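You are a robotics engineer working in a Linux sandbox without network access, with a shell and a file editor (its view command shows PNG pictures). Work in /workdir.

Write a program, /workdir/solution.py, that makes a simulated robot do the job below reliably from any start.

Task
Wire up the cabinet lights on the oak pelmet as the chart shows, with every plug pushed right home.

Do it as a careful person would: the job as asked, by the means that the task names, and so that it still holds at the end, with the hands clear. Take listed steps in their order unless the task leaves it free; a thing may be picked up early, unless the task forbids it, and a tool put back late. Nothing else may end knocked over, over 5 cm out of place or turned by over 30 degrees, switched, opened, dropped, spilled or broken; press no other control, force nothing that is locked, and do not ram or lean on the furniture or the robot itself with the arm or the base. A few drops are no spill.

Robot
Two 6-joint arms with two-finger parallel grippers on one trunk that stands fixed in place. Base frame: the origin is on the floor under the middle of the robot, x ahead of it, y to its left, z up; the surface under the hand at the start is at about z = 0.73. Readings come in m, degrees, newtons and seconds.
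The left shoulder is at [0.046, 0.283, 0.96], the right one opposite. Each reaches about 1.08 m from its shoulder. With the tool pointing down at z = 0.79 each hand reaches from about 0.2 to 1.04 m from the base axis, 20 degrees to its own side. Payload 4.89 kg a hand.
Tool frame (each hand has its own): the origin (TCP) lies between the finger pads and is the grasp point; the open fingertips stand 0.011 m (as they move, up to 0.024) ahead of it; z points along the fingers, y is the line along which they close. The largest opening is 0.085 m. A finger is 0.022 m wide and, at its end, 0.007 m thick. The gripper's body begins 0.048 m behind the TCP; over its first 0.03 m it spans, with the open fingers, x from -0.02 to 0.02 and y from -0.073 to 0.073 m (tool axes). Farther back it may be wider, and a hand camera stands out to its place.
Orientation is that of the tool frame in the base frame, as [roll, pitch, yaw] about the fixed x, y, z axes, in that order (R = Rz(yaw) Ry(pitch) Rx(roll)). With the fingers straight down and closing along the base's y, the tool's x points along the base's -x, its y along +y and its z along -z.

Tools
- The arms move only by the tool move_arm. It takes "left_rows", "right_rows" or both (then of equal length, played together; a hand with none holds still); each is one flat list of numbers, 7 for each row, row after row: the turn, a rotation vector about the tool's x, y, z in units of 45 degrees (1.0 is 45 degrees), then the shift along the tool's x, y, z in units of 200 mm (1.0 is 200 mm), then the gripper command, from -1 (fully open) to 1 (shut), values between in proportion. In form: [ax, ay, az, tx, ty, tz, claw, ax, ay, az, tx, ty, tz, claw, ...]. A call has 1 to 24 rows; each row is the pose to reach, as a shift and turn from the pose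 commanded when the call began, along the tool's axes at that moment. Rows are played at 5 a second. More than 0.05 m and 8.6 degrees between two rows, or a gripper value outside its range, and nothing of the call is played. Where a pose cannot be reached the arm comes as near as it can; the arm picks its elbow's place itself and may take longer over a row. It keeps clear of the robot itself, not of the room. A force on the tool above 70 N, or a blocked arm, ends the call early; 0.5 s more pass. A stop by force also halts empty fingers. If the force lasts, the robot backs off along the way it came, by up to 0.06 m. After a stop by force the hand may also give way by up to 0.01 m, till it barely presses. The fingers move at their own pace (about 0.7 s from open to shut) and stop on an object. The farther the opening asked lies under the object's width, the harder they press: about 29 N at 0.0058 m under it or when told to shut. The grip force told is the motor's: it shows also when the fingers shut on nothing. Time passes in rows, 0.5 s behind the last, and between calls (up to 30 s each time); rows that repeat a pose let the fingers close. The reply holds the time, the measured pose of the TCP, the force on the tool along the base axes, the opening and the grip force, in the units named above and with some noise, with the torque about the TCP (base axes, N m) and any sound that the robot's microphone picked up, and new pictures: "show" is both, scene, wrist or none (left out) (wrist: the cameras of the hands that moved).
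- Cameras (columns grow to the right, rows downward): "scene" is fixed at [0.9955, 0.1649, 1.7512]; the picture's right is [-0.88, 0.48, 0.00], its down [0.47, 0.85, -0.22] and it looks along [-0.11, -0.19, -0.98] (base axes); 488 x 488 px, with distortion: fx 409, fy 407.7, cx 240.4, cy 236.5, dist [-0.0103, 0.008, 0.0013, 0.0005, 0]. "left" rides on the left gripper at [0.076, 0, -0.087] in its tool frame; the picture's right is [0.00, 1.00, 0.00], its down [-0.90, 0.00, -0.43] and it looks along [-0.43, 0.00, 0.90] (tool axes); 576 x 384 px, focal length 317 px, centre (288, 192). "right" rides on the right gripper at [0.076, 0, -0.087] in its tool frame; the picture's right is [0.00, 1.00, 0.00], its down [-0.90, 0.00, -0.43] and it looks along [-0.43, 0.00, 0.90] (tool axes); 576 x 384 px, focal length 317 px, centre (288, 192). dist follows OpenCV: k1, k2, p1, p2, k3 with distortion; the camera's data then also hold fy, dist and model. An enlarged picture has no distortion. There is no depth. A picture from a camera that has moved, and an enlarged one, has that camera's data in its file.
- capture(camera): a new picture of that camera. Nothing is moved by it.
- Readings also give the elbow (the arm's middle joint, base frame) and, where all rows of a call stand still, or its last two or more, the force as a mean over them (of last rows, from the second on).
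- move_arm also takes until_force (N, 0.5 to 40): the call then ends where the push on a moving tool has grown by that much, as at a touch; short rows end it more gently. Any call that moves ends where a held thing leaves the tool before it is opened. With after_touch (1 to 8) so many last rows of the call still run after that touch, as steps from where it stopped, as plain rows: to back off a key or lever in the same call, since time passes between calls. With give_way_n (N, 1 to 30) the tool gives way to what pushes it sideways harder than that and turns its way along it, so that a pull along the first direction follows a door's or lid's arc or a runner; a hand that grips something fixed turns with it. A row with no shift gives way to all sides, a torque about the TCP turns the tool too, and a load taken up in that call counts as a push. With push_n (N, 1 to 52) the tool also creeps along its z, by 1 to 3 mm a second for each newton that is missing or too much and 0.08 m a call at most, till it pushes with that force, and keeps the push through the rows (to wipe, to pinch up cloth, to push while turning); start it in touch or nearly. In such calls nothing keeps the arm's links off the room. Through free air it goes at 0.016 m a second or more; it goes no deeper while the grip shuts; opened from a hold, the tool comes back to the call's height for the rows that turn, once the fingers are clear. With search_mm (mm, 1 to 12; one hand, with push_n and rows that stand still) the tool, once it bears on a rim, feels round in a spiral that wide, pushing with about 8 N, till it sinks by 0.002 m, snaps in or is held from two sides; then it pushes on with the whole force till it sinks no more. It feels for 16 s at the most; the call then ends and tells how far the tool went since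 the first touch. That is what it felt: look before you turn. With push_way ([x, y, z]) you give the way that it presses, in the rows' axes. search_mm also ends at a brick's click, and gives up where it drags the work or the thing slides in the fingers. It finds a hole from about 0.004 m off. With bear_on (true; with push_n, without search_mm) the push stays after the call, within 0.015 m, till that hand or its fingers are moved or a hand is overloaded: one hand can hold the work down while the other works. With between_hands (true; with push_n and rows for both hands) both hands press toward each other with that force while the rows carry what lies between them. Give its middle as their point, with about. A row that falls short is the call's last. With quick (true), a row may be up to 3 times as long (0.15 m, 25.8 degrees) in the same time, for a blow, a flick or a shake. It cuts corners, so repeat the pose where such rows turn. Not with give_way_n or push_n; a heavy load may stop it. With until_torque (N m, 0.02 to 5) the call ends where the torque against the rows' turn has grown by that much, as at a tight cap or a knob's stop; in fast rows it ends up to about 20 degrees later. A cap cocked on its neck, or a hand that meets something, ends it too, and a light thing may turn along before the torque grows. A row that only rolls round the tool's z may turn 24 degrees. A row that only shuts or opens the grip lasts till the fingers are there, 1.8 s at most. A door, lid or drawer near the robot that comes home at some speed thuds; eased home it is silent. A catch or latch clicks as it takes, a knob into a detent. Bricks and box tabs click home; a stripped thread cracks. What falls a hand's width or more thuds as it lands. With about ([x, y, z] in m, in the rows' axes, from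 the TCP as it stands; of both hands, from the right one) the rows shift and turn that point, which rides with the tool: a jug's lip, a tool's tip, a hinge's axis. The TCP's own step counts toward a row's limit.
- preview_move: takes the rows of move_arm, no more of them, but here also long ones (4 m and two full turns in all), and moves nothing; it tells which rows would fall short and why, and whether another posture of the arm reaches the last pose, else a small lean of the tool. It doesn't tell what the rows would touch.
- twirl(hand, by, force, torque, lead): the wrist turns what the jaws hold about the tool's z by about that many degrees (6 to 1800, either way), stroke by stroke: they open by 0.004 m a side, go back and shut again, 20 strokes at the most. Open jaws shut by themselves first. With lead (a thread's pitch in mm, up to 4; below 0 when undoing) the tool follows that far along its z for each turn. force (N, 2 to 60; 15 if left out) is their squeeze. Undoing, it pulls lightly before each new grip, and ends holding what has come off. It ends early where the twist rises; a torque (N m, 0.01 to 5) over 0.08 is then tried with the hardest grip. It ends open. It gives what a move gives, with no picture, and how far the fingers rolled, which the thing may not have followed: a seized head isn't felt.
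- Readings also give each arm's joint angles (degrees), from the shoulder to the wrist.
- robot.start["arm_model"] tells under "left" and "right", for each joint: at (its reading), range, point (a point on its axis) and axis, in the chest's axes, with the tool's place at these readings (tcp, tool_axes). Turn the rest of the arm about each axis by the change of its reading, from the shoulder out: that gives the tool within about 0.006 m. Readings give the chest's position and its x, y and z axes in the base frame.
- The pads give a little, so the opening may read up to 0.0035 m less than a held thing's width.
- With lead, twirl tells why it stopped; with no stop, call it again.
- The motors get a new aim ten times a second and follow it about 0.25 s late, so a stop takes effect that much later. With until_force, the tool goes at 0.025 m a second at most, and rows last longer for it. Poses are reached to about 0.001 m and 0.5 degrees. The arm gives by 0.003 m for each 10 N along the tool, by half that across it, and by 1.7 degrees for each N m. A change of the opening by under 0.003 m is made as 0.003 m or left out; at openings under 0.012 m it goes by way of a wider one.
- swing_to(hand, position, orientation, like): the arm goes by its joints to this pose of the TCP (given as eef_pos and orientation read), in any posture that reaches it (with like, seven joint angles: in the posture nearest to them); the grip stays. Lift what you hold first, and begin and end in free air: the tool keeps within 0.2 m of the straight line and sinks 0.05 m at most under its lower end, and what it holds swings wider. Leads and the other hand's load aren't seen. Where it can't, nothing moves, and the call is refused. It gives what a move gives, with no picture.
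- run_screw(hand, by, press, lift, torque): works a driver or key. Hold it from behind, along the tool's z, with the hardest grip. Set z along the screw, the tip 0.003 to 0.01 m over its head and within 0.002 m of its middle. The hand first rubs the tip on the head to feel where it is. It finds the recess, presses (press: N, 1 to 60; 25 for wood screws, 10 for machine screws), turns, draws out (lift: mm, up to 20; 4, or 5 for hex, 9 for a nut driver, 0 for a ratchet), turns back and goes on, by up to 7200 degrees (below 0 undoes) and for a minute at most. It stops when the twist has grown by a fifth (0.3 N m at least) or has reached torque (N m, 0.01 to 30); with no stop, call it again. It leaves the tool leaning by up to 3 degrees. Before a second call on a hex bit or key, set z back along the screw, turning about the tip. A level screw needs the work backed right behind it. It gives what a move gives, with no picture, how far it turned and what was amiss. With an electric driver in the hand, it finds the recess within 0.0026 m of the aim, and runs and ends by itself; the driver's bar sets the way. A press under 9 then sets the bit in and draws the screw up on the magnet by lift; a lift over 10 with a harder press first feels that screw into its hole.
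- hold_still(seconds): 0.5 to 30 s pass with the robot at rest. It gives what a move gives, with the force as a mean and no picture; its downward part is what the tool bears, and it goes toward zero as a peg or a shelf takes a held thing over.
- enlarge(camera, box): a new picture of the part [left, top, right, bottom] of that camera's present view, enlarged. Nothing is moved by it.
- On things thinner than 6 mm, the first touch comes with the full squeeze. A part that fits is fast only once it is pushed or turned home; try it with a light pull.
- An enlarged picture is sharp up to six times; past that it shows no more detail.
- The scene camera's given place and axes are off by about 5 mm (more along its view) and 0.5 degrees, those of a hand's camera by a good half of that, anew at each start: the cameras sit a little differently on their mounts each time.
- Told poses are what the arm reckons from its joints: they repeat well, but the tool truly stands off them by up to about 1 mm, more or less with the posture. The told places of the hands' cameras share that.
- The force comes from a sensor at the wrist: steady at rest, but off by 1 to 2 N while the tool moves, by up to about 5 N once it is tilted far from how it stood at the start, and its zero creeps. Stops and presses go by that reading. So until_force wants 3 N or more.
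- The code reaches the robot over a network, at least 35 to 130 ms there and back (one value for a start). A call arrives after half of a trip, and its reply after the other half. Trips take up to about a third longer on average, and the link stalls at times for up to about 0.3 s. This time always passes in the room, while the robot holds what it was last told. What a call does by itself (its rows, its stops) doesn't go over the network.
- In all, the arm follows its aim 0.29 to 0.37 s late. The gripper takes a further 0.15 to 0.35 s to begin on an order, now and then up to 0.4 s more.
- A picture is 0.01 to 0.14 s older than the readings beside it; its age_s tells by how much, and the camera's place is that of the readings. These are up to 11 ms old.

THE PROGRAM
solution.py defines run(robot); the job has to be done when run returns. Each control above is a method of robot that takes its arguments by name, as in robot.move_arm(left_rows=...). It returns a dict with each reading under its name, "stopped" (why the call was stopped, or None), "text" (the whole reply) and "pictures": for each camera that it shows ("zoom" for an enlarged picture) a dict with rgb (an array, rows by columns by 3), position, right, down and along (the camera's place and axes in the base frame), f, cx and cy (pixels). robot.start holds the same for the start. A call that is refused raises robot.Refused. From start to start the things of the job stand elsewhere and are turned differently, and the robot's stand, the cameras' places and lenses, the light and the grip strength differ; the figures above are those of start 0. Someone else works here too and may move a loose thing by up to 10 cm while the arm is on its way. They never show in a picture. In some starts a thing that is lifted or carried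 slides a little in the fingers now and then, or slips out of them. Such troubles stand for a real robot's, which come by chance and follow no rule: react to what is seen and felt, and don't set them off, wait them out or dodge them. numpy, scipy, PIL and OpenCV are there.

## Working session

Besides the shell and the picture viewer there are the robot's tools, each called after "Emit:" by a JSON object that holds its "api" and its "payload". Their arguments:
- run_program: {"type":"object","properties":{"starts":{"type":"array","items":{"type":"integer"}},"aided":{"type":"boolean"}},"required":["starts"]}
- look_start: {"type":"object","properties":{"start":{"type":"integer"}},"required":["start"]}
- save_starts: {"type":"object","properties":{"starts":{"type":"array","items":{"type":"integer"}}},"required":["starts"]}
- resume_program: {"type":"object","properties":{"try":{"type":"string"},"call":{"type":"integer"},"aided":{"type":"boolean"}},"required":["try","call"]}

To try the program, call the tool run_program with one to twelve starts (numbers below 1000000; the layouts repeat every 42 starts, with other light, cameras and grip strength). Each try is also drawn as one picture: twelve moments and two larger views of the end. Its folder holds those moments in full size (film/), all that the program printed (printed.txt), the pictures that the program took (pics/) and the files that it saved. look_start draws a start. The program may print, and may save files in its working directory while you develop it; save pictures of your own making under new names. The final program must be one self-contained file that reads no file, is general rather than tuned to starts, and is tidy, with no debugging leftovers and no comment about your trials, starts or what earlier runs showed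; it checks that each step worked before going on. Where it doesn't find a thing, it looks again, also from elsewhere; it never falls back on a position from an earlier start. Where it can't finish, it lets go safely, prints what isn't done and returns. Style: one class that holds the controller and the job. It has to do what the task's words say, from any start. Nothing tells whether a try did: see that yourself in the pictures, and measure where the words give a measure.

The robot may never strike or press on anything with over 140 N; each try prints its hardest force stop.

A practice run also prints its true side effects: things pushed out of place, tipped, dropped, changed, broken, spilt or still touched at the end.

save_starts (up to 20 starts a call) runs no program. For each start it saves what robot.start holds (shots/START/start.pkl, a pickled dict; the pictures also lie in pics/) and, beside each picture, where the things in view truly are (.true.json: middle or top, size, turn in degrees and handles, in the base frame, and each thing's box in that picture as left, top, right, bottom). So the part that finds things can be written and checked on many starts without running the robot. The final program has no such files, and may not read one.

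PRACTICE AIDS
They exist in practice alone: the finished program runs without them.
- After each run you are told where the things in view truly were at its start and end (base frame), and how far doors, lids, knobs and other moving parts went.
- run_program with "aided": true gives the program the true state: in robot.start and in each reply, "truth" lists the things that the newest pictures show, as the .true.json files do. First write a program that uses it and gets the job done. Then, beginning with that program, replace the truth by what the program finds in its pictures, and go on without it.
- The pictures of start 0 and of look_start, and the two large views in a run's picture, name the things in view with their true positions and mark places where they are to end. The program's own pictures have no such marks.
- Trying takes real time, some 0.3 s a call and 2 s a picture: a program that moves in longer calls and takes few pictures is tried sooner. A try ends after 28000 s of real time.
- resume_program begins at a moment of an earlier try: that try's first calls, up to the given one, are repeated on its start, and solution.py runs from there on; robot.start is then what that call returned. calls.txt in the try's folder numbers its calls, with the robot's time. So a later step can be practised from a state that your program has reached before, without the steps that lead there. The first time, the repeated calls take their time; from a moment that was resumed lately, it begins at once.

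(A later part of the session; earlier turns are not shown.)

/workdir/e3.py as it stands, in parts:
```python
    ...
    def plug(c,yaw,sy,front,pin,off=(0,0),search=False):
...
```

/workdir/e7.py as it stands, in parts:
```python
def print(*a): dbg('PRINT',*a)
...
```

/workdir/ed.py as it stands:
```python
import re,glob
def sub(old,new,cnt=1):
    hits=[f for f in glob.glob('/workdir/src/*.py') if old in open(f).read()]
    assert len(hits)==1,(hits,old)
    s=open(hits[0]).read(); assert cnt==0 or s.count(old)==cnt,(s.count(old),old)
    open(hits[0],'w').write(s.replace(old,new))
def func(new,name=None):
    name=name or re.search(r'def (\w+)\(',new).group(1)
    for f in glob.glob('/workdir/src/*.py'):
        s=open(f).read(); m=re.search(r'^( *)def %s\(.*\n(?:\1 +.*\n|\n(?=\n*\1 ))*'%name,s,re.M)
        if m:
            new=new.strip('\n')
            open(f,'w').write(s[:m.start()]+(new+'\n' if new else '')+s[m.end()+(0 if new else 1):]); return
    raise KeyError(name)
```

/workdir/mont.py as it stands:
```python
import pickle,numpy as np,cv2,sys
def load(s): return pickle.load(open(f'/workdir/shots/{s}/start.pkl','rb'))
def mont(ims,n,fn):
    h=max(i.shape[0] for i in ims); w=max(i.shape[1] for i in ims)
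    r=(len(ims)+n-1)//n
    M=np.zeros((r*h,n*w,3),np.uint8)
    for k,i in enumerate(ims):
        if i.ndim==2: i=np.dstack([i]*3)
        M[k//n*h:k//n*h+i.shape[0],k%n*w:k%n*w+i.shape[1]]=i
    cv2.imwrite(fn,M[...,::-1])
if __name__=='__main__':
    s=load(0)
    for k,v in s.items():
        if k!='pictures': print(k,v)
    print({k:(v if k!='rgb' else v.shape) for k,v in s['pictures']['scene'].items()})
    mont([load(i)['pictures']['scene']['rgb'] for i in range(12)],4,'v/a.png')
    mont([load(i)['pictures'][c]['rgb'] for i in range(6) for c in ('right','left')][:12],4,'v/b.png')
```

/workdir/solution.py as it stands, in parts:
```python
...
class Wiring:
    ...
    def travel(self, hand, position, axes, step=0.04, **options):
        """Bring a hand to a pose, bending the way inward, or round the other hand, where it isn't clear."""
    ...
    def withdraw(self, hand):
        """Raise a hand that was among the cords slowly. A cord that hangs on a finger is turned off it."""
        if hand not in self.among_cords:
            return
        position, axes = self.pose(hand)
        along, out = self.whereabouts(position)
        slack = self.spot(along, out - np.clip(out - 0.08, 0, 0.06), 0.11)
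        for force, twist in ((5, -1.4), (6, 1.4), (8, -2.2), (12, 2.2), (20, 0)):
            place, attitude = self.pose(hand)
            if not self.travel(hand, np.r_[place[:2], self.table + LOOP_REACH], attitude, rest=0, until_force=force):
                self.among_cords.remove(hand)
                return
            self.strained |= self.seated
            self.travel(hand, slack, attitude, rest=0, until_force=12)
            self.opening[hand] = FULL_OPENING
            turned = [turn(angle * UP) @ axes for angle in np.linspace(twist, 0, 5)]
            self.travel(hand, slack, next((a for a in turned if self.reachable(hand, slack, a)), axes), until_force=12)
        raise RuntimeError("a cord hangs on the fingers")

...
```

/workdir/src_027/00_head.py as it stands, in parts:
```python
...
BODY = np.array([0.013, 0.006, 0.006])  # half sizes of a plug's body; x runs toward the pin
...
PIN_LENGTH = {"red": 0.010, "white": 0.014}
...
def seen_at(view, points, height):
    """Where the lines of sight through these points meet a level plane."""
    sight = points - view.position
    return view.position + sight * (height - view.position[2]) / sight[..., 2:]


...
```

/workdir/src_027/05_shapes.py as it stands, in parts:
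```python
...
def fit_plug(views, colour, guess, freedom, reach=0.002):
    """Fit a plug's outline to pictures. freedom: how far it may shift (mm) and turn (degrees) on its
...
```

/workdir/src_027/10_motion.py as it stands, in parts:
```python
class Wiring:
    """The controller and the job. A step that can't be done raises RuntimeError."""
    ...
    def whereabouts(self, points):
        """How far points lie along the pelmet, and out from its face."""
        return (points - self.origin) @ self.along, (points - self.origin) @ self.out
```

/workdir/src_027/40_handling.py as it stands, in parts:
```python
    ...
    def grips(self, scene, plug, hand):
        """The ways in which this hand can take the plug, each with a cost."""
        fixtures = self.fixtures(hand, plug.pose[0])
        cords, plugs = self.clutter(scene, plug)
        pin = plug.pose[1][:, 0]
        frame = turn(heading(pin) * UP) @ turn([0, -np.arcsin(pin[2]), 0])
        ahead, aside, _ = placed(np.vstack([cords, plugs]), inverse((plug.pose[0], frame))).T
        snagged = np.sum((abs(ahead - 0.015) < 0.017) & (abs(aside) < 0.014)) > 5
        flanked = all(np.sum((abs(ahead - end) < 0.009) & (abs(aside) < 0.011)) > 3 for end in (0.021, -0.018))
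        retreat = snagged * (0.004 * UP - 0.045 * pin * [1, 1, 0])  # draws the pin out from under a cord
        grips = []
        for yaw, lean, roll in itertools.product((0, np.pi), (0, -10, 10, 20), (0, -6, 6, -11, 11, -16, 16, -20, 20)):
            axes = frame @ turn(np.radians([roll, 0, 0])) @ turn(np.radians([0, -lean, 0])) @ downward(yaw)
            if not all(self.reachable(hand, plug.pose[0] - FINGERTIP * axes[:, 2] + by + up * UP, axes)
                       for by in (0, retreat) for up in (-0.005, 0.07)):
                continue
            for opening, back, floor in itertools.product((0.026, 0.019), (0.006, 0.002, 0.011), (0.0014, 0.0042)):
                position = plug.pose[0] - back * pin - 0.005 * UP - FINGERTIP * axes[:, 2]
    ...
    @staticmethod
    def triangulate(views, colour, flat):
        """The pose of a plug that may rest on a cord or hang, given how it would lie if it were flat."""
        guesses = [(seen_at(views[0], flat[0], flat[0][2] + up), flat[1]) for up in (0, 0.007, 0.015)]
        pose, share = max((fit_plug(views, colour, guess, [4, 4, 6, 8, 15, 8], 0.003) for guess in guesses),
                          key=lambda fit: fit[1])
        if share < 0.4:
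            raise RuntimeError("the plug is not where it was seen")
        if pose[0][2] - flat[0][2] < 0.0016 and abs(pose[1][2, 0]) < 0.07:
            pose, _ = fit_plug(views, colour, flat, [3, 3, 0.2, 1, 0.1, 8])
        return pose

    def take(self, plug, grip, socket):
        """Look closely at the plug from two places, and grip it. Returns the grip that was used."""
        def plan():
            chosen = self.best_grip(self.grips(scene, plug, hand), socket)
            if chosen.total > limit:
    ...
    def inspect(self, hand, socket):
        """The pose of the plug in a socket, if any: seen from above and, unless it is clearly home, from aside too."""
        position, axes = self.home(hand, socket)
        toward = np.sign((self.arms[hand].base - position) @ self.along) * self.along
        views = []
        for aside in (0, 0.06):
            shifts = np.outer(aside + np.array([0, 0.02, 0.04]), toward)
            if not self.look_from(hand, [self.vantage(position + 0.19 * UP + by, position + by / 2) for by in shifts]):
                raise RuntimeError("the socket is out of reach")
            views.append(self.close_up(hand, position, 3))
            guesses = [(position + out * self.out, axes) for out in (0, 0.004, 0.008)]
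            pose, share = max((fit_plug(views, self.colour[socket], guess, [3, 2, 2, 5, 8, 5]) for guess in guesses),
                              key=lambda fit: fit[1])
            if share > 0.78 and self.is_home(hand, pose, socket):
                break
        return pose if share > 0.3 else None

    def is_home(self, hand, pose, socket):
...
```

View /workdir/v/a.png

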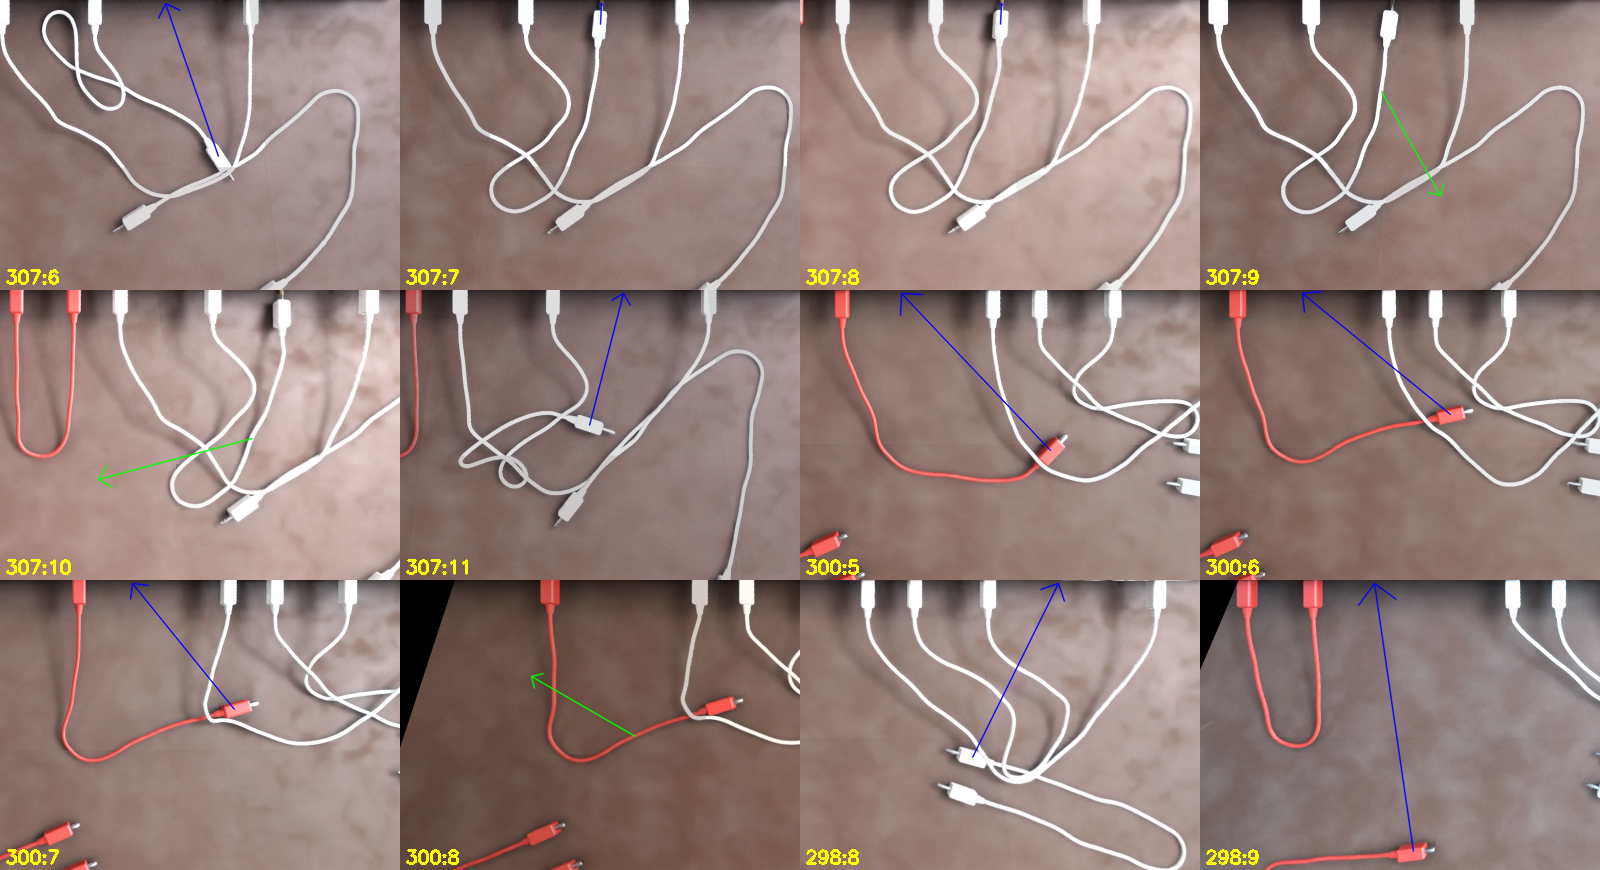

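```bash
cd /workdir && cat fv.py; awk '/^survey 6 /,/^survey 7 /' runs/028_start307/out.txt | grep "^  fit" | head -7; python fv.py 028_start307 56 58 59; cp v/a.png v/b.png; python fv.py 026_start265 45 46; python - <<'EOF'
import cv2,numpy as np
a=cv2.imread('v/b.png');b=cv2.imread('v/a.png');print(a.shape,b.shape)
W=max(a.shape[1],b.shape[1]);p=lambda x:np.pad(x,((0,0),(0,W-x.shape[1]),(0,0)))
cv2.imwrite('v/a.png',np.vstack([p(a),p(b)]))
EOF
```

```text
from off import *
ims=[]; C={}
for a in sys.argv[1:]:
    if '_' in a: K,d=pickle.load(open(f'runs/{a}/log.pkl','rb')); continue
    _,views,c,g,aa,k,r=K[int(a.rstrip('*'))]
    for v in (views if a.endswith('*') else views[-1:]):
        im=cv2.resize(draw_fit(v,c,r[0]),(480,320),interpolation=cv2.INTER_AREA); cv2.putText(im,a+' %.2f'%r[1],(5,20),0,.6,(255,255,0),2); ims.append(im)
mont(ims,3,'v/a.png')
  fit 54 1 [722.5 155.6 736.4] [-0.3 -0.  33.2] 0.81 | tool [ 42.5   0.4 112.9] [179.5   0.    1.5]
  fit 55 2 [722.5 155.5 736.1] [-0.3 -0.6 33.2] 0.55 | tool [10.5  0.  45. ] [179.8   0.8   0.4]
  fit 56 2 [722.5 155.6 736.2] [-0.2 -0.4 33.2] 0.52 | tool [10.6  0.  44.8] [179.9   0.6   0.4]
  fit 57 2 [722.7 155.7 741. ] [ -0.7 -26.4  33.6] 0.94 | tool [10.7  0.  40.1] [179.4  26.6   0.1]
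  fit 58 1 [625.5 102.5 782.9] [  -0.2    0.  -178.8] 0.84 | tool [ 5.2  0.4 23.5] [179.7   0.2  -0.9]
  fit 59 1 [625.5 101.9 783.7] [  -0.5   -0.1 -180. ] 0.88 | tool [ 4.6  0.1 23.7] [-180.     0.2   -0.2]
  fit 60 1 [577.7 103.  761.6] [  -5.8   -1.  -178.6] 0.29 | tool [29.7  0.5 94.6] [174.7 -13.7  -1.1]
(320, 1440, 3) (320, 1440, 3)
```

View /workdir/v/a.png

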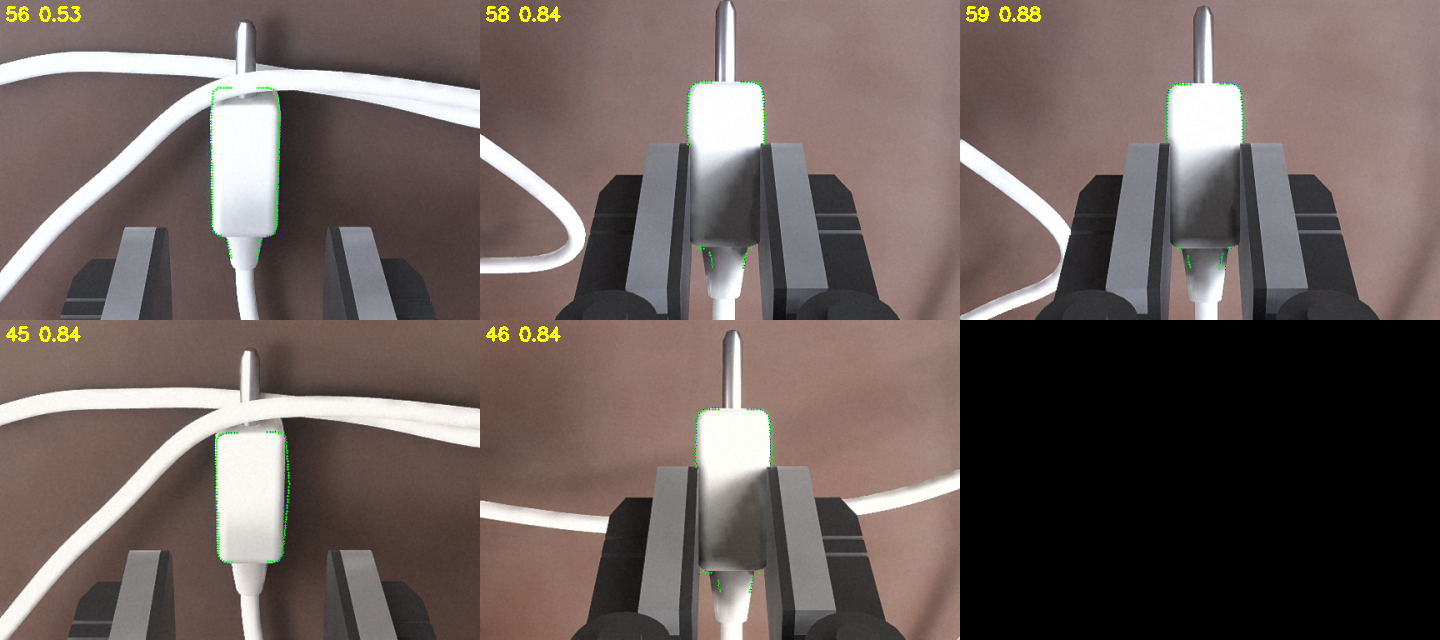

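```bash
cd /workdir && cat > q.py <<'EOF'
import glob,re,numpy as np
n=0
for f in sorted(sum((glob.glob(f'runs/{b}_*/out.txt') for b in ('017','020','022','026','027','028')),[])):
    for b in open(f).read().split('\nTAKE ')[1:]:
        head=b.split('\n took')[0].split('\nsurvey')[0]
        F=[[float(x) for x in re.findall(r'-?\d+\.?\d*',l.split('|')[0])] for l in head.split('\n') if re.match(r'  fit \d+ 2 ',l)][:3]
        if len(F)<3: continue
        n+=1; F=np.array(F); k=F[:,-1].argmax()
        blk=b.split('\nsurvey')[0]
        if abs(F[k,6])>7 or F[k,4]>739.5:
            out=('in' if '\n push' in blk else '')+(' NOSNAP' if 'NOSNAP' in blk else '')+(' SLID' if 'SLID' in blk else '')+' x%d'%blk.count('push_n')+(' '+re.search('again: (.{25})',blk)[1] if 'again' in blk else '')
            print(f[5:8],f.split('start')[1][:3],int(F[0,0]),' | '.join('%s%.0f %.0f %.2f'%('*' if i==k else '',r[4]-736,r[6],r[-1]) for i,r in enumerate(F)),out)
print(n)
EOF
python q.py
```

```text
Traceback (most recent call last):
  File "/workdir/q.py", line 11, in <module>
    out=('in' if '\n push' in blk else '')+(' NOSNAP' if 'NOSNAP' in blk else '')+(' SLID' if 'SLID' in blk else '')+' x%d'%blk.count('push_n')+(' '+re.search('again: (.{25})',blk)[1] if 'again' in blk else '')
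                                                                                                                                                     ~~~~~~~~~~~~~~~~~~~~~~~~~~~~~~~^^^
TypeError: 'NoneType' object is not subscriptable
```

```bash
cd /workdir && sed -i 's/(.{25})/(.{5,25})/' q.py && python q.py
```

```text
Traceback (most recent call last):
  File "/workdir/q.py", line 11, in <module>
    out=('in' if '\n push' in blk else '')+(' NOSNAP' if 'NOSNAP' in blk else '')+(' SLID' if 'SLID' in blk else '')+' x%d'%blk.count('push_n')+(' '+re.search('again: (.{5,25})',blk)[1] if 'again' in blk else '')
                                                                                                                                                     ~~~~~~~~~~~~~~~~~~~~~~~~~~~~~~~~~^^^
TypeError: 'NoneType' object is not subscriptable
```

```bash
cd /workdir && sed -i "s/if 'again' in blk/if 'again:' in blk/" q.py && python q.py
```

```text
017 168 99 *11 -0 0.80 | 11 -1 0.77 | 11 -1 0.80  x1
017 186 75 1 -0 0.63 | 1 -0 0.63 | *6 -28 0.96  SLID x0
017 186 81 1 -0 0.63 | 1 -0 0.65 | *3 -18 0.70  x1
020 194 107 *7 4 0.63 | 7 5 0.63 | 7 6 0.62  x1
020 201 93 5 22 0.75 | *7 15 0.76 | 8 6 0.55  x1
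020 201 99 *6 4 0.98 | 6 4 0.98 | 6 4 0.98  x1
020 201 105 *5 15 0.96 | 5 15 0.96 | 5 15 0.96 in x1
022 207 92 *8 22 0.86 | 8 22 0.86 | 16 10 0.31  x0 the fingers did not shut 
022 207 108 *4 11 0.91 | 5 6 0.87 | 15 -6 0.32 in x1
022 211 32 2 -2 0.70 | *4 -11 0.73 | 1 -1 0.62 in x1
022 227 103 *4 16 0.96 | 4 16 0.96 | 4 13 0.69 in x1
022 246 96 2 10 0.89 | *2 10 0.90 | 3 7 0.61 in x1
026 258 68 *2 14 0.96 | 2 14 0.96 | 2 14 0.96 in x1
026 265 43 -1 1 0.57 | -1 1 0.57 | *6 -29 0.84  x1
026 284 56 *5 14 0.98 | 5 14 0.98 | 5 14 0.98 in x1
027 294 77 6 14 0.77 | *6 14 0.81 | 7 7 0.78 in x1
027 297 59 *4 2 0.97 | 4 2 0.97 | 4 2 0.97 in x2
027 308 42 *0 10 0.92 | 0 10 0.91 | 0 6 0.87 in x2
027 309 32 -1 1 0.57 | -1 2 0.57 | *6 -7 0.60  SLID x1
028 296 52 4 0 0.64 | 5 0 0.66 | *5 0 0.70  SLID x0
028 300 12 *-0 -11 0.73 | -0 -12 0.72 | -0 -10 0.72 in NOSNAP x2
028 306 82 *1 10 0.85 | 1 10 0.82 | 8 -7 0.78 in x1
028 307 46 *8 26 0.94 | 8 26 0.94 | 8 26 0.94 in x1
028 307 55 0 -1 0.55 | 0 -0 0.52 | *5 -26 0.94  NOSNAP x2
028 307 79 4 4 0.64 | 4 4 0.63 | *4 4 0.65  x0 the lead is caught or has
763
```

```bash
cd /workdir && cat > p.py <<'EOF'
from ed import *
func('''
    def triangulate(views, colour, flat):
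        """The pose of a plug that may rest on a cord or hang, given how it would lie if it were flat."""
        def likelihood(fit):  # little but another plug can prop a pin up
            (position, axes), share = fit
            return share - 10 * abs(position[2] - flat[0][2]) - 1.1 * max(axes[2, 0], 0)

        guesses = [(seen_at(views[0], flat[0], flat[0][2] + up), flat[1]) for up in (0, 0.007, 0.015)]
        lying = fit_plug(views, colour, flat, [3, 3, 0.2, 1, 0.1, 8])
        raised = [fit_plug(views, colour, guess, [4, 4, 6, 8, 15, 8], 0.003) for guess in guesses]
        pose, share = max(lying, *raised, key=likelihood)
        if share < 0.4:
            raise RuntimeError("the plug is not where it was seen")
        return lying[0] if pose[0][2] - flat[0][2] < 0.0016 and abs(pose[1][2, 0]) < 0.07 else pose
''')
sub('''        snagged = np.sum((abs(ahead - 0.015) < 0.017) & (abs(aside) < 0.014)) > 5
''','''        _, tip_out = self.whereabouts(plug.pose[0] + (BODY[0] + PIN_LENGTH[plug.colour]) * pin)
        snagged = np.sum((abs(ahead - 0.015) < 0.017) & (abs(aside) < 0.014)) > 5 or tip_out < 0.005
''')
sub('''# draws the pin out from under a cord''','''# draws the pin out from what is over it''')
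sub('''        return pose if share > 0.3 else None
''','''        return pose if share > 0.3 and np.hypot(*((pose[0] - position) @ axes)[1:]) < 0.012 else None
''')
EOF
python p.py && cat > q.py <<'EOF'
from off import *
from multiprocessing import Pool
C={'017_start168':[99],'017_start186':[75,81],'020_start194':[107],'020_start201':[93,99,105],'022_start207':[92,108],'022_start211':[32],'022_start227':[103],'022_start246':[96],'026_start258':[68],'026_start265':[43],'027_start294':[77],'027_start297':[59],'027_start308':[42],'027_start309':[32],'028_start296':[52],'028_start300':[12],'028_start306':[82],'028_start307':[46,55,79]}
def one(r):
    try: K,d=pickle.load(open(f'runs/{r}/log.pkl','rb'))
    except Exception as e: return f'{r} {e}'
    s=[]
    for i in C[r]:
        _,views,c,g,aa,k,res=K[i]
        p=Wiring.triangulate(views,c,g); l=fit_plug(views,c,g,[3,3,.2,1,.1,8])
        s.append(f'{r} {i} up {1e3*(p[0][2]-g[0][2]):.1f} pitch {-np.degrees(np.arcsin(p[1][2,0])):.0f} lying {l[1]:.2f}')
    return '\n'.join(s)
with Pool(2) as p: print('\n'.join(p.map(one,C)))
EOF
python q.py
```

```text
017_start168 99 up 11.3 pitch -1 lying 0.51
017_start186 75 up 0.0 pitch -0 lying 0.63
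017_start186 81 up 0.0 pitch -0 lying 0.63
020_start194 107 up 6.4 pitch 5 lying 0.50
020_start201 93 up 4.9 pitch 22 lying 0.41
020_start201 99 up 5.7 pitch 4 lying 0.38
020_start201 105 up 4.5 pitch 15 lying 0.61
022_start207 92 up 7.7 pitch 22 lying 0.31
022_start207 108 up 4.6 pitch 11 lying 0.52
022_start211 32 up 0.1 pitch 0 lying 0.70
022_start227 103 up 4.2 pitch 16 lying 0.55
022_start246 96 up 2.7 pitch 10 lying 0.81
026_start258 68 up 2.4 pitch 14 lying 0.76
026_start265 43 up -0.0 pitch 0 lying 0.57
027_start294 77 up 5.3 pitch 14 lying 0.40
027_start297 59 up 4.2 pitch 1 lying 0.44
027_start308 42 up 0.9 pitch 10 lying 0.85
027_start309 32 up -0.2 pitch 0 lying 0.55
028_start296 52 up 0.2 pitch -0 lying 0.98
028_start300 12 up -0.2 pitch -0 lying 0.64
028_start306 82 up 0.4 pitch 0 lying 0.85
028_start307 46 up 7.8 pitch 26 lying 0.50
028_start307 55 up -0.0 pitch -0 lying 0.54
028_start307 79 up 3.8 pitch 4 lying 0.51
```

```bash
cd /workdir && cat > p.py <<'EOF'
from ed import *
sub('''            self.strained |= self.seated
            self.travel(hand, np.r_[start[:2]''','''            self.strained |= self.seated
            self.taken_at.append(start)
            self.travel(hand, np.r_[start[:2]''')
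EOF
python p.py && cat src/*.py dev_head.py e7.py > solution.py && python -c "import ast;ast.parse(open('solution.py').read())" && rm -rf src_029 && cp -r src src_029
```

```text
(no output)
```

Emit:
{"api": "run_program", "payload": {"starts": [303,312,313,314,315,316,317,318,319,321,322,323]}}

```text
start 303: the program ran to its end; ended at 1063 s after 555 calls; force stops 0; side effects: none; picture: runs/029_start303/film.png
truly, at the start (base frame, m): red supply lead middle [0.758, -0.258, 0.733]; red supply plug middle [0.818, -0.184, 0.736], turned 71.0 degrees; red supply plug middle [0.78, -0.166, 0.736], turned 50.0 degrees; red supply lead middle [0.618, -0.285, 0.733]; red supply plug middle [0.633, -0.19, 0.736], turned 102.0 degrees; red supply plug middle [0.591, -0.193, 0.736], turned 81.0 degrees; white lamp lead middle [0.741, -0.074, 0.732]; white lamp plug middle [0.805, 0.044, 0.736], turned 79.0 degrees; white lamp plug middle [0.766, 0.058, 0.736], turned 69.0 degrees; white lamp lead middle [0.82, 0.288, 0.732]; white lamp plug middle [0.78, 0.16, 0.736], turned 70.0 degrees; white lamp plug middle [0.742, 0.178, 0.736], turned 65.0 degrees; white lamp lead middle [0.609, 0.245, 0.732]; white lamp plug middle [0.661, 0.122, 0.736], turned 102.0 degrees; white lamp plug middle [0.621, 0.11, 0.736], turned 93.0 degrees; wiring chart middle [0.335, 0.021, 0.863], turned 92.0 degrees
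truly, at the end (base frame, m): red supply lead middle [0.67, -0.23, 0.746]; red supply plug middle [0.578, -0.198, 0.76], turned -13.0 degrees; red supply plug middle [0.578, -0.26, 0.76], turned 0.0 degrees; red supply lead middle [0.67, -0.125, 0.747]; red supply plug middle [0.578, -0.098, 0.76], turned 175.0 degrees; red supply plug middle [0.578, -0.152, 0.76], turned -159.0 degrees; white lamp lead middle [0.707, 0.066, 0.742]; white lamp plug middle [0.576, 0.103, 0.76], turned 175.0 degrees; white lamp plug middle [0.576, 0.034, 0.76], turned 179.0 degrees; white lamp lead middle [0.689, 0.13, 0.744]; white lamp plug middle [0.576, -0.01, 0.76], turned -100.0 degrees; white lamp plug middle [0.576, 0.261, 0.76], turned 124.0 degrees; white lamp lead middle [0.679, 0.105, 0.745]; white lamp plug middle [0.576, -0.054, 0.76], turned 50.0 degrees; white lamp plug middle [0.576, 0.182, 0.76], turned 4.0 degrees; wiring chart middle [0.335, 0.021, 0.863], turned 92.0 degrees

start 312: the program ran to its end; ended at 761 s after 425 calls; force stops 0; side effects: none; picture: runs/029_start312/film.png
truly, at the start (base frame, m): red supply lead middle [0.656, -0.518, 0.733]; red supply plug middle [0.695, -0.431, 0.736], turned 86.0 degrees; red supply plug middle [0.654, -0.422, 0.736], turned 65.0 degrees; red supply lead middle [0.666, -0.264, 0.733]; red supply plug middle [0.659, -0.169, 0.736], turned 114.0 degrees; red supply plug middle [0.619, -0.181, 0.736], turned 93.0 degrees; white lamp lead middle [0.797, -0.129, 0.732]; white lamp plug middle [0.78, 0.005, 0.736], turned 115.0 degrees; white lamp plug middle [0.739, -0.007, 0.736], turned 105.0 degrees; white lamp lead middle [0.787, 0.257, 0.732]; white lamp plug middle [0.768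, 0.124, 0.736], turned 79.0 degrees; white lamp plug middle [0.727, 0.137, 0.736], turned 74.0 degrees; white lamp lead middle [0.675, 0.034, 0.732]; white lamp plug middle [0.699, -0.098, 0.736], turned 97.0 degrees; white lamp plug middle [0.657, -0.099, 0.736], turned 93.0 degrees; wiring chart middle [0.325, -0.135, 0.863], turned 92.0 degrees
truly, at the end (base frame, m): red supply lead middle [0.67, -0.33, 0.746]; red supply plug middle [0.578, -0.298, 0.76], turned 88.0 degrees; red supply plug middle [0.578, -0.36, 0.76], turned -68.0 degrees; red supply lead middle [0.67, -0.226, 0.746]; red supply plug middle [0.578, -0.198, 0.76], turned -177.0 degrees; red supply plug middle [0.578, -0.252, 0.76], turned -7.0 degrees; white lamp lead middle [0.707, -0.04, 0.742]; white lamp plug middle [0.576, 0.003, 0.76], turned 3.0 degrees; white lamp plug middle [0.576, -0.066, 0.76], turned 19.0 degrees; white lamp lead middle [0.694, -0.033, 0.743]; white lamp plug middle [0.576, -0.154, 0.76], turned -126.0 degrees; white lamp plug middle [0.576, 0.082, 0.76], turned 111.0 degrees; white lamp lead middle [0.683, 0.046, 0.741]; white lamp plug middle [0.576, -0.11, 0.76], turned -165.0 degrees; white lamp plug middle [0.576, 0.161, 0.76], turned -149.0 degrees; wiring chart middle [0.325, -0.135, 0.863], turned 92.0 degrees

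start 313: the program ran to its end; ended at 1057 s after 539 calls; force stops 0; side effects: none; picture: runs/029_start313/film.png
truly, at the start (base frame, m): red supply lead middle [0.842, -0.376, 0.733]; red supply plug middle [0.842, -0.281, 0.736], turned 110.0 degrees; red supply plug middle [0.801, -0.29, 0.736], turned 81.0 degrees; red supply lead middle [0.647, -0.276, 0.733]; red supply plug middle [0.637, -0.181, 0.736], turned 116.0 degrees; red supply plug middle [0.597, -0.195, 0.736], turned 96.0 degrees; white lamp lead middle [0.763, -0.191, 0.732]; white lamp plug middle [0.745, -0.055, 0.736], turned 136.0 degrees; white lamp plug middle [0.709, -0.077, 0.736], turned 110.0 degrees; white lamp lead middle [0.703, 0.222, 0.732]; white lamp plug middle [0.779, 0.111, 0.736], turned 121.0 degrees; white lamp plug middle [0.741, 0.093, 0.736], turned 117.0 degrees; white lamp lead middle [0.635, 0.031, 0.732]; white lamp plug middle [0.64, -0.104, 0.736], turned 89.0 degrees; white lamp plug middle [0.599, -0.099, 0.736], turned 85.0 degrees; wiring chart middle [0.339, -0.091, 0.863], turned 89.0 degrees
truly, at the end (base frame, m): red supply lead middle [0.67, -0.226, 0.746]; red supply plug middle [0.578, -0.198, 0.76], turned 61.0 degrees; red supply plug middle [0.578, -0.252, 0.76], turned 55.0 degrees; red supply lead middle [0.669, -0.334, 0.753]; red supply plug middle [0.578, -0.298, 0.76], turned 90.0 degrees; red supply plug middle [0.578, -0.36, 0.76], turned 90.0 degrees; white lamp lead middle [0.693, -0.046, 0.742]; white lamp plug middle [0.576, 0.082, 0.76], turned 76.0 degrees; white lamp plug middle [0.576, -0.154, 0.76], turned -70.0 degrees; white lamp lead middle [0.688, 0.033, 0.742]; white lamp plug middle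 [0.576, -0.11, 0.76], turned -91.0 degrees; white lamp plug middle [0.576, 0.161, 0.76], turned -146.0 degrees; white lamp lead middle [0.676, 0.013, 0.742]; white lamp plug middle [0.576, 0.003, 0.76], turned 129.0 degrees; white lamp plug middle [0.576, -0.066, 0.76], turned 1.0 degrees; wiring chart middle [0.339, -0.091, 0.863], turned 89.0 degrees

start 314: the program ran to its end; ended at 935 s after 476 calls; force stops 0; side effects: none; picture: runs/029_start314/film.png
truly, at the start (base frame, m): red supply lead middle [0.809, -0.305, 0.733]; red supply plug middle [0.861, -0.225, 0.736], turned 77.0 degrees; red supply plug middle [0.822, -0.211, 0.736], turned 57.0 degrees; red supply lead middle [0.742, -0.177, 0.733]; red supply plug middle [0.739, -0.082, 0.736], turned 112.0 degrees; red supply plug middle [0.699, -0.092, 0.736], turned 91.0 degrees; white lamp lead middle [0.938, -0.137, 0.732]; white lamp plug middle [0.883, -0.014, 0.736], turned 132.0 degrees; white lamp plug middle [0.848, -0.037, 0.736], turned 122.0 degrees; white lamp lead middle [0.942, 0.274, 0.732]; white lamp plug middle [0.933, 0.14, 0.736], turned 83.0 degrees; white lamp plug middle [0.892, 0.15, 0.736], turned 78.0 degrees; white lamp lead middle [0.708, 0.116, 0.732]; white lamp plug middle [0.743, -0.014, 0.736], turned 102.0 degrees; white lamp plug middle [0.701, -0.018, 0.736], turned 98.0 degrees; wiring chart middle [0.415, -0.017, 0.863], turned 91.0 degrees
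truly, at the end (base frame, m): red supply lead middle [0.77, -0.232, 0.746]; red supply plug middle [0.678, -0.198, 0.76], turned -138.0 degrees; red supply plug middle [0.678, -0.26, 0.76], turned -47.0 degrees; red supply lead middle [0.764, -0.132, 0.749]; red supply plug middle [0.678, -0.098, 0.76], turned 166.0 degrees; red supply plug middle [0.678, -0.152, 0.76], turned -94.0 degrees; white lamp lead middle [0.794, 0.063, 0.742]; white lamp plug middle [0.676, 0.182, 0.76], turned -14.0 degrees; white lamp plug middle [0.676, -0.054, 0.76], turned -31.0 degrees; white lamp lead middle [0.807, 0.079, 0.744]; white lamp plug middle [0.676, 0.034, 0.76], turned 99.0 degrees; white lamp plug middle [0.676, 0.103, 0.76], turned 169.0 degrees; white lamp lead middle [0.762, 0.123, 0.743]; white lamp plug middle [0.676, 0.261, 0.76], turned -92.0 degrees; white lamp plug middle [0.676, -0.01, 0.76], turned -147.0 degrees; wiring chart middle [0.415, -0.017, 0.863], turned 91.0 degrees

start 315: the program ran to its end; ended at 1063 s after 535 calls; force stops 0; side effects: none; picture: runs/029_start315/film.png
truly, at the start (base frame, m): red supply lead middle [0.812, -0.247, 0.733]; red supply plug middle [0.856, -0.161, 0.736], turned -104.0 degrees; red supply plug middle [0.813, -0.153, 0.737], turned 74.0 degrees; red supply lead middle [0.77, -0.222, 0.734]; red supply plug middle [0.756, -0.128, 0.736], turned 5.0 degrees; red supply plug middle [0.716, -0.144, 0.736], turned -3.0 degrees; white lamp lead middle [0.848, -0.065, 0.733]; white lamp plug middle [0.86, 0.03, 0.736], turned 77.0 degrees; white lamp plug middle [0.827, 0.055, 0.736], turned 99.0 degrees; white lamp lead middle [0.935, 0.319, 0.732]; white lamp plug middle [0.888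, 0.193, 0.736], turned 67.0 degrees; white lamp plug middle [0.851, 0.214, 0.736], turned 62.0 degrees; white lamp lead middle [0.808, 0.281, 0.732]; white lamp plug middle [0.758, 0.156, 0.736], turned 65.0 degrees; white lamp plug middle [0.722, 0.177, 0.736], turned 61.0 degrees; wiring chart middle [0.43, 0.15, 0.863], turned 88.0 degrees
truly, at the end (base frame, m): red supply lead middle [0.732, -0.21, 0.741]; red supply plug middle [0.678, -0.148, 0.76], turned 17.0 degrees; red supply plug middle [0.678, -0.21, 0.76], turned 152.0 degrees; red supply lead middle [0.733, -0.128, 0.751]; red supply plug middle [0.678, -0.048, 0.76], turned 84.0 degrees; red supply plug middle [0.678, -0.102, 0.76], turned -11.0 degrees; white lamp lead middle [0.785, 0.162, 0.743]; white lamp plug middle [0.676, 0.153, 0.76], turned 166.0 degrees; white lamp plug middle [0.676, 0.084, 0.76], turned 12.0 degrees; white lamp lead middle [0.788, 0.175, 0.741]; white lamp plug middle [0.676, 0.04, 0.76], turned -71.0 degrees; white lamp plug middle [0.676, 0.311, 0.759], turned 175.0 degrees; white lamp lead middle [0.722, 0.179, 0.754]; white lamp plug middle [0.676, -0.004, 0.76], turned -38.0 degrees; white lamp plug middle [0.676, 0.232, 0.76], turned -159.0 degrees; wiring chart middle [0.43, 0.15, 0.863], turned 88.0 degrees

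start 316: the program ran to its end; ended at 1346 s after 662 calls; force stops 0; side effects: none; picture: runs/029_start316/film.png
truly, at the start (base frame, m): red supply lead middle [0.661, -0.437, 0.733]; red supply plug middle [0.682, -0.344, 0.736], turned 98.0 degrees; red supply plug middle [0.64, -0.344, 0.736], turned 77.0 degrees; red supply lead middle [0.652, -0.236, 0.733]; red supply plug middle [0.64, -0.141, 0.736], turned 117.0 degrees; red supply plug middle [0.601, -0.155, 0.736], turned 97.0 degrees; white lamp lead middle [0.709, -0.03, 0.732]; white lamp plug middle [0.748, 0.087, 0.736], turned 67.0 degrees; white lamp plug middle [0.711, 0.108, 0.736], turned 29.0 degrees; white lamp lead middle [0.702, 0.331, 0.732]; white lamp plug middle [0.734, 0.2, 0.736], turned 101.0 degrees; white lamp plug middle [0.692, 0.197, 0.736], turned 96.0 degrees; white lamp lead middle [0.66, 0.118, 0.732]; white lamp plug middle [0.687, -0.014, 0.736], turned 93.0 degrees; white lamp plug middle [0.645, -0.016, 0.736], turned 94.0 degrees; oak oil bottle middle [0.737, -0.573, 0.783], turned 90.0 degrees
truly, at the end (base frame, m): red supply lead middle [0.67, -0.13, 0.747]; red supply plug middle [0.579, -0.098, 0.761], turned 173.0 degrees; red supply plug middle [0.579, -0.152, 0.761], turned -179.0 degrees; red supply lead middle [0.67, -0.229, 0.748]; red supply plug middle [0.579, -0.198, 0.761], turned -180.0 degrees; red supply plug middle [0.578, -0.26, 0.761], turned 174.0 degrees; white lamp lead middle [0.7, 0.102, 0.743]; white lamp plug middle [0.576, 0.103, 0.76], turned 19.0 degrees; white lamp plug middle [0.576, 0.034, 0.76], turned -32.0 degrees; white lamp lead middle [0.671, 0.119, 0.752]; white lamp plug middle [0.577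, 0.261, 0.76], turned 90.0 degrees; white lamp plug middle [0.576, -0.01, 0.76], turned -128.0 degrees; white lamp lead middle [0.69, 0.084, 0.743]; white lamp plug middle [0.576, -0.054, 0.76], turned 13.0 degrees; white lamp plug middle [0.576, 0.182, 0.76], turned 1.0 degrees; wiring chart middle [0.317, -0.048, 0.863], turned 89.0 degrees

start 317: the program ran to its end; ended at 810 s after 440 calls; force stops 0; side effects: none; picture: runs/029_start317/film.png
truly, at the start (base frame, m): red supply lead middle [0.745, -0.251, 0.733]; red supply plug middle [0.78, -0.162, 0.736], turned 89.0 degrees; red supply plug middle [0.738, -0.156, 0.736], turned 69.0 degrees; red supply lead middle [0.614, -0.129, 0.733]; red supply plug middle [0.678, -0.058, 0.736], turned 68.0 degrees; red supply plug middle [0.642, -0.038, 0.736], turned 47.0 degrees; white lamp lead middle [0.816, -0.036, 0.732]; white lamp plug middle [0.817, 0.099, 0.736], turned 107.0 degrees; white lamp plug middle [0.776, 0.093, 0.736], turned 97.0 degrees; white lamp lead middle [0.572, 0.511, 0.732]; white lamp plug middle [0.645, 0.398, 0.736], turned 161.0 degrees; white lamp plug middle [0.607, 0.381, 0.736], turned 116.0 degrees; white lamp lead middle [0.655, 0.302, 0.732]; white lamp plug middle [0.694, 0.186, 0.736], turned 82.0 degrees; white lamp plug middle [0.652, 0.178, 0.736], turned 112.0 degrees; oak oil bottle middle [0.737, -0.473, 0.783], turned 90.0 degrees
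truly, at the end (base frame, m): red supply lead middle [0.67, -0.132, 0.746]; red supply plug middle [0.578, -0.098, 0.76], turned -38.0 degrees; red supply plug middle [0.578, -0.16, 0.76], turned -14.0 degrees; red supply lead middle [0.67, -0.027, 0.746]; red supply plug middle [0.578, 0.002, 0.76], turned -39.0 degrees; red supply plug middle [0.578, -0.052, 0.76], turned 28.0 degrees; white lamp lead middle [0.694, 0.163, 0.744]; white lamp plug middle [0.576, 0.282, 0.76], turned 48.0 degrees; white lamp plug middle [0.576, 0.046, 0.76], turned 17.0 degrees; white lamp lead middle [0.687, 0.225, 0.743]; white lamp plug middle [0.576, 0.09, 0.76], turned 130.0 degrees; white lamp plug middle [0.576, 0.361, 0.76], turned -34.0 degrees; white lamp lead middle [0.698, 0.178, 0.741]; white lamp plug middle [0.576, 0.134, 0.76], turned 155.0 degrees; white lamp plug middle [0.576, 0.203, 0.76], turned 108.0 degrees; wiring chart middle [0.329, 0.102, 0.863], turned 88.0 degrees

start 318: the program ran to its end; ended at 911 s after 479 calls; force stops 0; side effects: none; picture: runs/029_start318/film.png
truly, at the start (base frame, m): red supply lead middle [0.866, -0.304, 0.733]; red supply plug middle [0.913, -0.221, 0.736], turned 80.0 degrees; red supply plug middle [0.873, -0.209, 0.736], turned 60.0 degrees; red supply lead middle [0.704, -0.212, 0.733]; red supply plug middle [0.743, -0.125, 0.736], turned 86.0 degrees; red supply plug middle [0.702, -0.117, 0.736], turned 66.0 degrees; white lamp lead middle [0.932, -0.042, 0.732]; white lamp plug middle [0.891, 0.086, 0.736], turned 125.0 degrees; white lamp plug middle [0.854, 0.068, 0.736], turned 115.0 degrees; white lamp lead middle [0.855, 0.313, 0.732]; white lamp plug middle [0.869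, 0.179, 0.736], turned 93.0 degrees; white lamp plug middle [0.827, 0.181, 0.736], turned 88.0 degrees; white lamp lead middle [0.726, 0.161, 0.732]; white lamp plug middle [0.757, 0.03, 0.736], turned 100.0 degrees; white lamp plug middle [0.715, 0.027, 0.736], turned 96.0 degrees; wiring chart middle [0.436, -0.025, 0.863], turned 91.0 degrees
truly, at the end (base frame, m): red supply lead middle [0.769, -0.232, 0.744]; red supply plug middle [0.678, -0.198, 0.759], turned -4.0 degrees; red supply plug middle [0.678, -0.26, 0.76], turned 179.0 degrees; red supply lead middle [0.768, -0.131, 0.745]; red supply plug middle [0.678, -0.098, 0.761], turned 176.0 degrees; red supply plug middle [0.678, -0.152, 0.76], turned -38.0 degrees; white lamp lead middle [0.794, 0.064, 0.743]; white lamp plug middle [0.676, 0.182, 0.76], turned 5.0 degrees; white lamp plug middle [0.676, -0.054, 0.76], turned 9.0 degrees; white lamp lead middle [0.806, 0.086, 0.744]; white lamp plug middle [0.676, 0.034, 0.76], turned 172.0 degrees; white lamp plug middle [0.676, 0.103, 0.76], turned -155.0 degrees; white lamp lead middle [0.785, 0.119, 0.749]; white lamp plug middle [0.676, -0.01, 0.76], turned 110.0 degrees; white lamp plug middle [0.676, 0.261, 0.76], turned -150.0 degrees; wiring chart middle [0.436, -0.025, 0.863], turned 91.0 degrees

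start 319: the program ran to its end; ended at 764 s after 419 calls; force stops 0; side effects: none; picture: runs/029_start319/film.png
truly, at the start (base frame, m): red supply lead middle [0.758, -0.208, 0.733]; red supply plug middle [0.768, -0.113, 0.736], turned 105.0 degrees; red supply plug middle [0.726, -0.119, 0.736], turned 84.0 degrees; red supply lead middle [0.632, -0.079, 0.733]; red supply plug middle [0.69, -0.003, 0.736], turned 73.0 degrees; red supply plug middle [0.652, 0.014, 0.736], turned 52.0 degrees; white lamp lead middle [0.735, -0.027, 0.732]; white lamp plug middle [0.819, 0.079, 0.736], turned 69.0 degrees; white lamp plug middle [0.782, 0.099, 0.736], turned 59.0 degrees; white lamp lead middle [0.815, 0.412, 0.732]; white lamp plug middle [0.787, 0.281, 0.736], turned 75.0 degrees; white lamp plug middle [0.748, 0.296, 0.736], turned 70.0 degrees; white lamp lead middle [0.661, 0.231, 0.732]; white lamp plug middle [0.682, 0.099, 0.736], turned 96.0 degrees; white lamp plug middle [0.64, 0.098, 0.736], turned 92.0 degrees; oak oil bottle middle [0.737, -0.473, 0.783], turned 90.0 degrees
truly, at the end (base frame, m): red supply lead middle [0.67, -0.13, 0.746]; red supply plug middle [0.578, -0.098, 0.76], turned 36.0 degrees; red supply plug middle [0.578, -0.16, 0.76], turned -5.0 degrees; red supply lead middle [0.662, 0.004, 0.746]; red supply plug middle [0.578, 0.002, 0.76], turned 7.0 degrees; red supply plug middle [0.578, -0.052, 0.76], turned -81.0 degrees; white lamp lead middle [0.652, 0.09, 0.749]; white lamp plug middle [0.576, 0.203, 0.76], turned -55.0 degrees; white lamp plug middle [0.576, 0.134, 0.76], turned -69.0 degrees; white lamp lead middle [0.688, 0.226, 0.742]; white lamp plug middle [0.576, 0.09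, 0.76], turned 173.0 degrees; white lamp plug middle [0.576, 0.361, 0.76], turned -150.0 degrees; white lamp lead middle [0.694, 0.175, 0.74]; white lamp plug middle [0.576, 0.046, 0.76], turned 144.0 degrees; white lamp plug middle [0.576, 0.282, 0.76], turned 163.0 degrees; wiring chart middle [0.316, 0.112, 0.863], turned 89.0 degrees

start 321: the program ran to its end; ended at 788 s after 411 calls; force stops 0; side effects: none; picture: runs/029_start321/film.png
truly, at the start (base frame, m): red supply lead middle [0.848, -0.272, 0.733]; red supply plug middle [0.857, -0.177, 0.736], turned 105.0 degrees; red supply plug middle [0.815, -0.183, 0.736], turned 84.0 degrees; red supply lead middle [0.626, -0.201, 0.733]; red supply plug middle [0.672, -0.117, 0.736], turned 81.0 degrees; red supply plug middle [0.632, -0.106, 0.736], turned 61.0 degrees; white lamp lead middle [0.736, -0.073, 0.732]; white lamp plug middle [0.801, 0.04, 0.736], turned 58.0 degrees; white lamp plug middle [0.764, 0.06, 0.736], turned 57.0 degrees; white lamp lead middle [0.857, 0.259, 0.732]; white lamp plug middle [0.807, 0.134, 0.736], turned 65.0 degrees; white lamp plug middle [0.771, 0.155, 0.736], turned 61.0 degrees; white lamp lead middle [0.602, 0.105, 0.732]; white lamp plug middle [0.662, -0.008, 0.736], turned 112.0 degrees; white lamp plug middle [0.626, -0.03, 0.736], turned 139.0 degrees; oak oil bottle middle [0.737, -0.573, 0.783], turned 90.0 degrees
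truly, at the end (base frame, m): red supply lead middle [0.67, -0.126, 0.746]; red supply plug middle [0.578, -0.098, 0.76], turned 11.0 degrees; red supply plug middle [0.578, -0.152, 0.76], turned -24.0 degrees; red supply lead middle [0.67, -0.229, 0.746]; red supply plug middle [0.578, -0.198, 0.76], turned 27.0 degrees; red supply plug middle [0.578, -0.26, 0.76], turned 39.0 degrees; white lamp lead middle [0.694, 0.067, 0.743]; white lamp plug middle [0.576, 0.182, 0.76], turned -59.0 degrees; white lamp plug middle [0.576, -0.054, 0.76], turned -11.0 degrees; white lamp lead middle [0.707, 0.08, 0.745]; white lamp plug middle [0.576, 0.034, 0.76], turned -148.0 degrees; white lamp plug middle [0.576, 0.103, 0.76], turned -170.0 degrees; white lamp lead middle [0.689, 0.124, 0.742]; white lamp plug middle [0.576, -0.01, 0.76], turned -147.0 degrees; white lamp plug middle [0.576, 0.261, 0.76], turned -147.0 degrees; wiring chart middle [0.328, 0.0, 0.863], turned 87.0 degrees

start 322: the program ran to its end; ended at 831 s after 445 calls; force stops 0; side effects: none; picture: runs/029_start322/film.png
truly, at the start (base frame, m): red supply lead middle [0.641, -0.321, 0.733]; red supply plug middle [0.648, -0.226, 0.736], turned 99.0 degrees; red supply plug middle [0.606, -0.233, 0.736], turned 7.0 degrees; red supply lead middle [0.65, -0.224, 0.733]; red supply plug middle [0.666, -0.14, 0.736], turned 111.0 degrees; red supply plug middle [0.624, -0.136, 0.736], turned 120.0 degrees; white lamp lead middle [0.814, -0.17, 0.732]; white lamp plug middle [0.805, -0.036, 0.736], turned 111.0 degrees; white lamp plug middle [0.764, -0.045, 0.736], turned 101.0 degrees; white lamp lead middle [0.834, 0.227, 0.732]; white lamp plug middle [0.798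, 0.098, 0.736], turned 72.0 degrees; white lamp plug middle [0.759, 0.115, 0.736], turned 67.0 degrees; white lamp lead middle [0.692, 0.078, 0.732]; white lamp plug middle [0.678, -0.058, 0.736], turned 55.0 degrees; white lamp plug middle [0.639, -0.041, 0.736], turned 67.0 degrees; oak oil bottle middle [0.737, -0.573, 0.783], turned 90.0 degrees
truly, at the end (base frame, m): red supply lead middle [0.669, -0.234, 0.746]; red supply plug middle [0.578, -0.198, 0.76], turned 78.0 degrees; red supply plug middle [0.578, -0.26, 0.76], turned -71.0 degrees; red supply lead middle [0.662, -0.14, 0.743]; red supply plug middle [0.578, -0.098, 0.76], turned -32.0 degrees; red supply plug middle [0.578, -0.152, 0.76], turned -32.0 degrees; white lamp lead middle [0.707, 0.056, 0.744]; white lamp plug middle [0.576, 0.103, 0.76], turned -160.0 degrees; white lamp plug middle [0.576, 0.034, 0.76], turned 38.0 degrees; white lamp lead middle [0.695, 0.065, 0.743]; white lamp plug middle [0.576, -0.054, 0.76], turned 168.0 degrees; white lamp plug middle [0.576, 0.182, 0.76], turned -157.0 degrees; white lamp lead middle [0.688, 0.132, 0.742]; white lamp plug middle [0.576, -0.01, 0.76], turned 163.0 degrees; white lamp plug middle [0.576, 0.261, 0.76], turned -177.0 degrees; wiring chart middle [0.321, 0.005, 0.863], turned 91.0 degrees

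start 323: the program ran to its end; ended at 883 s after 446 calls; force stops 0; side effects: none; picture: runs/029_start323/film.png
truly, at the start (base frame, m): red supply lead middle [0.867, -0.221, 0.733]; red supply plug middle [0.865, -0.125, 0.736], turned 112.0 degrees; red supply plug middle [0.824, -0.136, 0.736], turned 91.0 degrees; red supply lead middle [0.651, -0.23, 0.733]; red supply plug middle [0.702, -0.151, 0.736], turned 67.0 degrees; red supply plug middle [0.663, -0.134, 0.736], turned -57.0 degrees; white lamp lead middle [0.779, 0.001, 0.732]; white lamp plug middle [0.824, 0.128, 0.736], turned 88.0 degrees; white lamp plug middle [0.783, 0.136, 0.736], turned 78.0 degrees; white lamp lead middle [0.823, 0.385, 0.732]; white lamp plug middle [0.825, 0.25, 0.736], turned 88.0 degrees; white lamp plug middle [0.783, 0.256, 0.736], turned 83.0 degrees; white lamp lead middle [0.738, 0.121, 0.732]; white lamp plug middle [0.729, -0.013, 0.736], turned 83.0 degrees; white lamp plug middle [0.688, -0.004, 0.736], turned 79.0 degrees; wiring chart middle [0.384, 0.003, 0.863], turned 88.0 degrees
truly, at the end (base frame, m): red supply lead middle [0.72, -0.077, 0.746]; red supply plug middle [0.628, -0.048, 0.76], turned 93.0 degrees; red supply plug middle [0.628, -0.102, 0.76], turned 21.0 degrees; red supply lead middle [0.72, -0.175, 0.746]; red supply plug middle [0.628, -0.148, 0.76], turned -7.0 degrees; red supply plug middle [0.629, -0.21, 0.76], turned -170.0 degrees; white lamp lead middle [0.757, 0.11, 0.742]; white lamp plug middle [0.626, 0.153, 0.76], turned 70.0 degrees; white lamp plug middle [0.626, 0.084, 0.76], turned -23.0 degrees; white lamp lead middle [0.745, 0.116, 0.744]; white lamp plug middle [0.626,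 -0.004, 0.76], turned 134.0 degrees; white lamp plug middle [0.626, 0.232, 0.76], turned 154.0 degrees; white lamp lead middle [0.736, 0.185, 0.74]; white lamp plug middle [0.626, 0.04, 0.76], turned -127.0 degrees; white lamp plug middle [0.626, 0.311, 0.76], turned -176.0 degrees; wiring chart middle [0.384, 0.003, 0.863], turned 88.0 degrees
```

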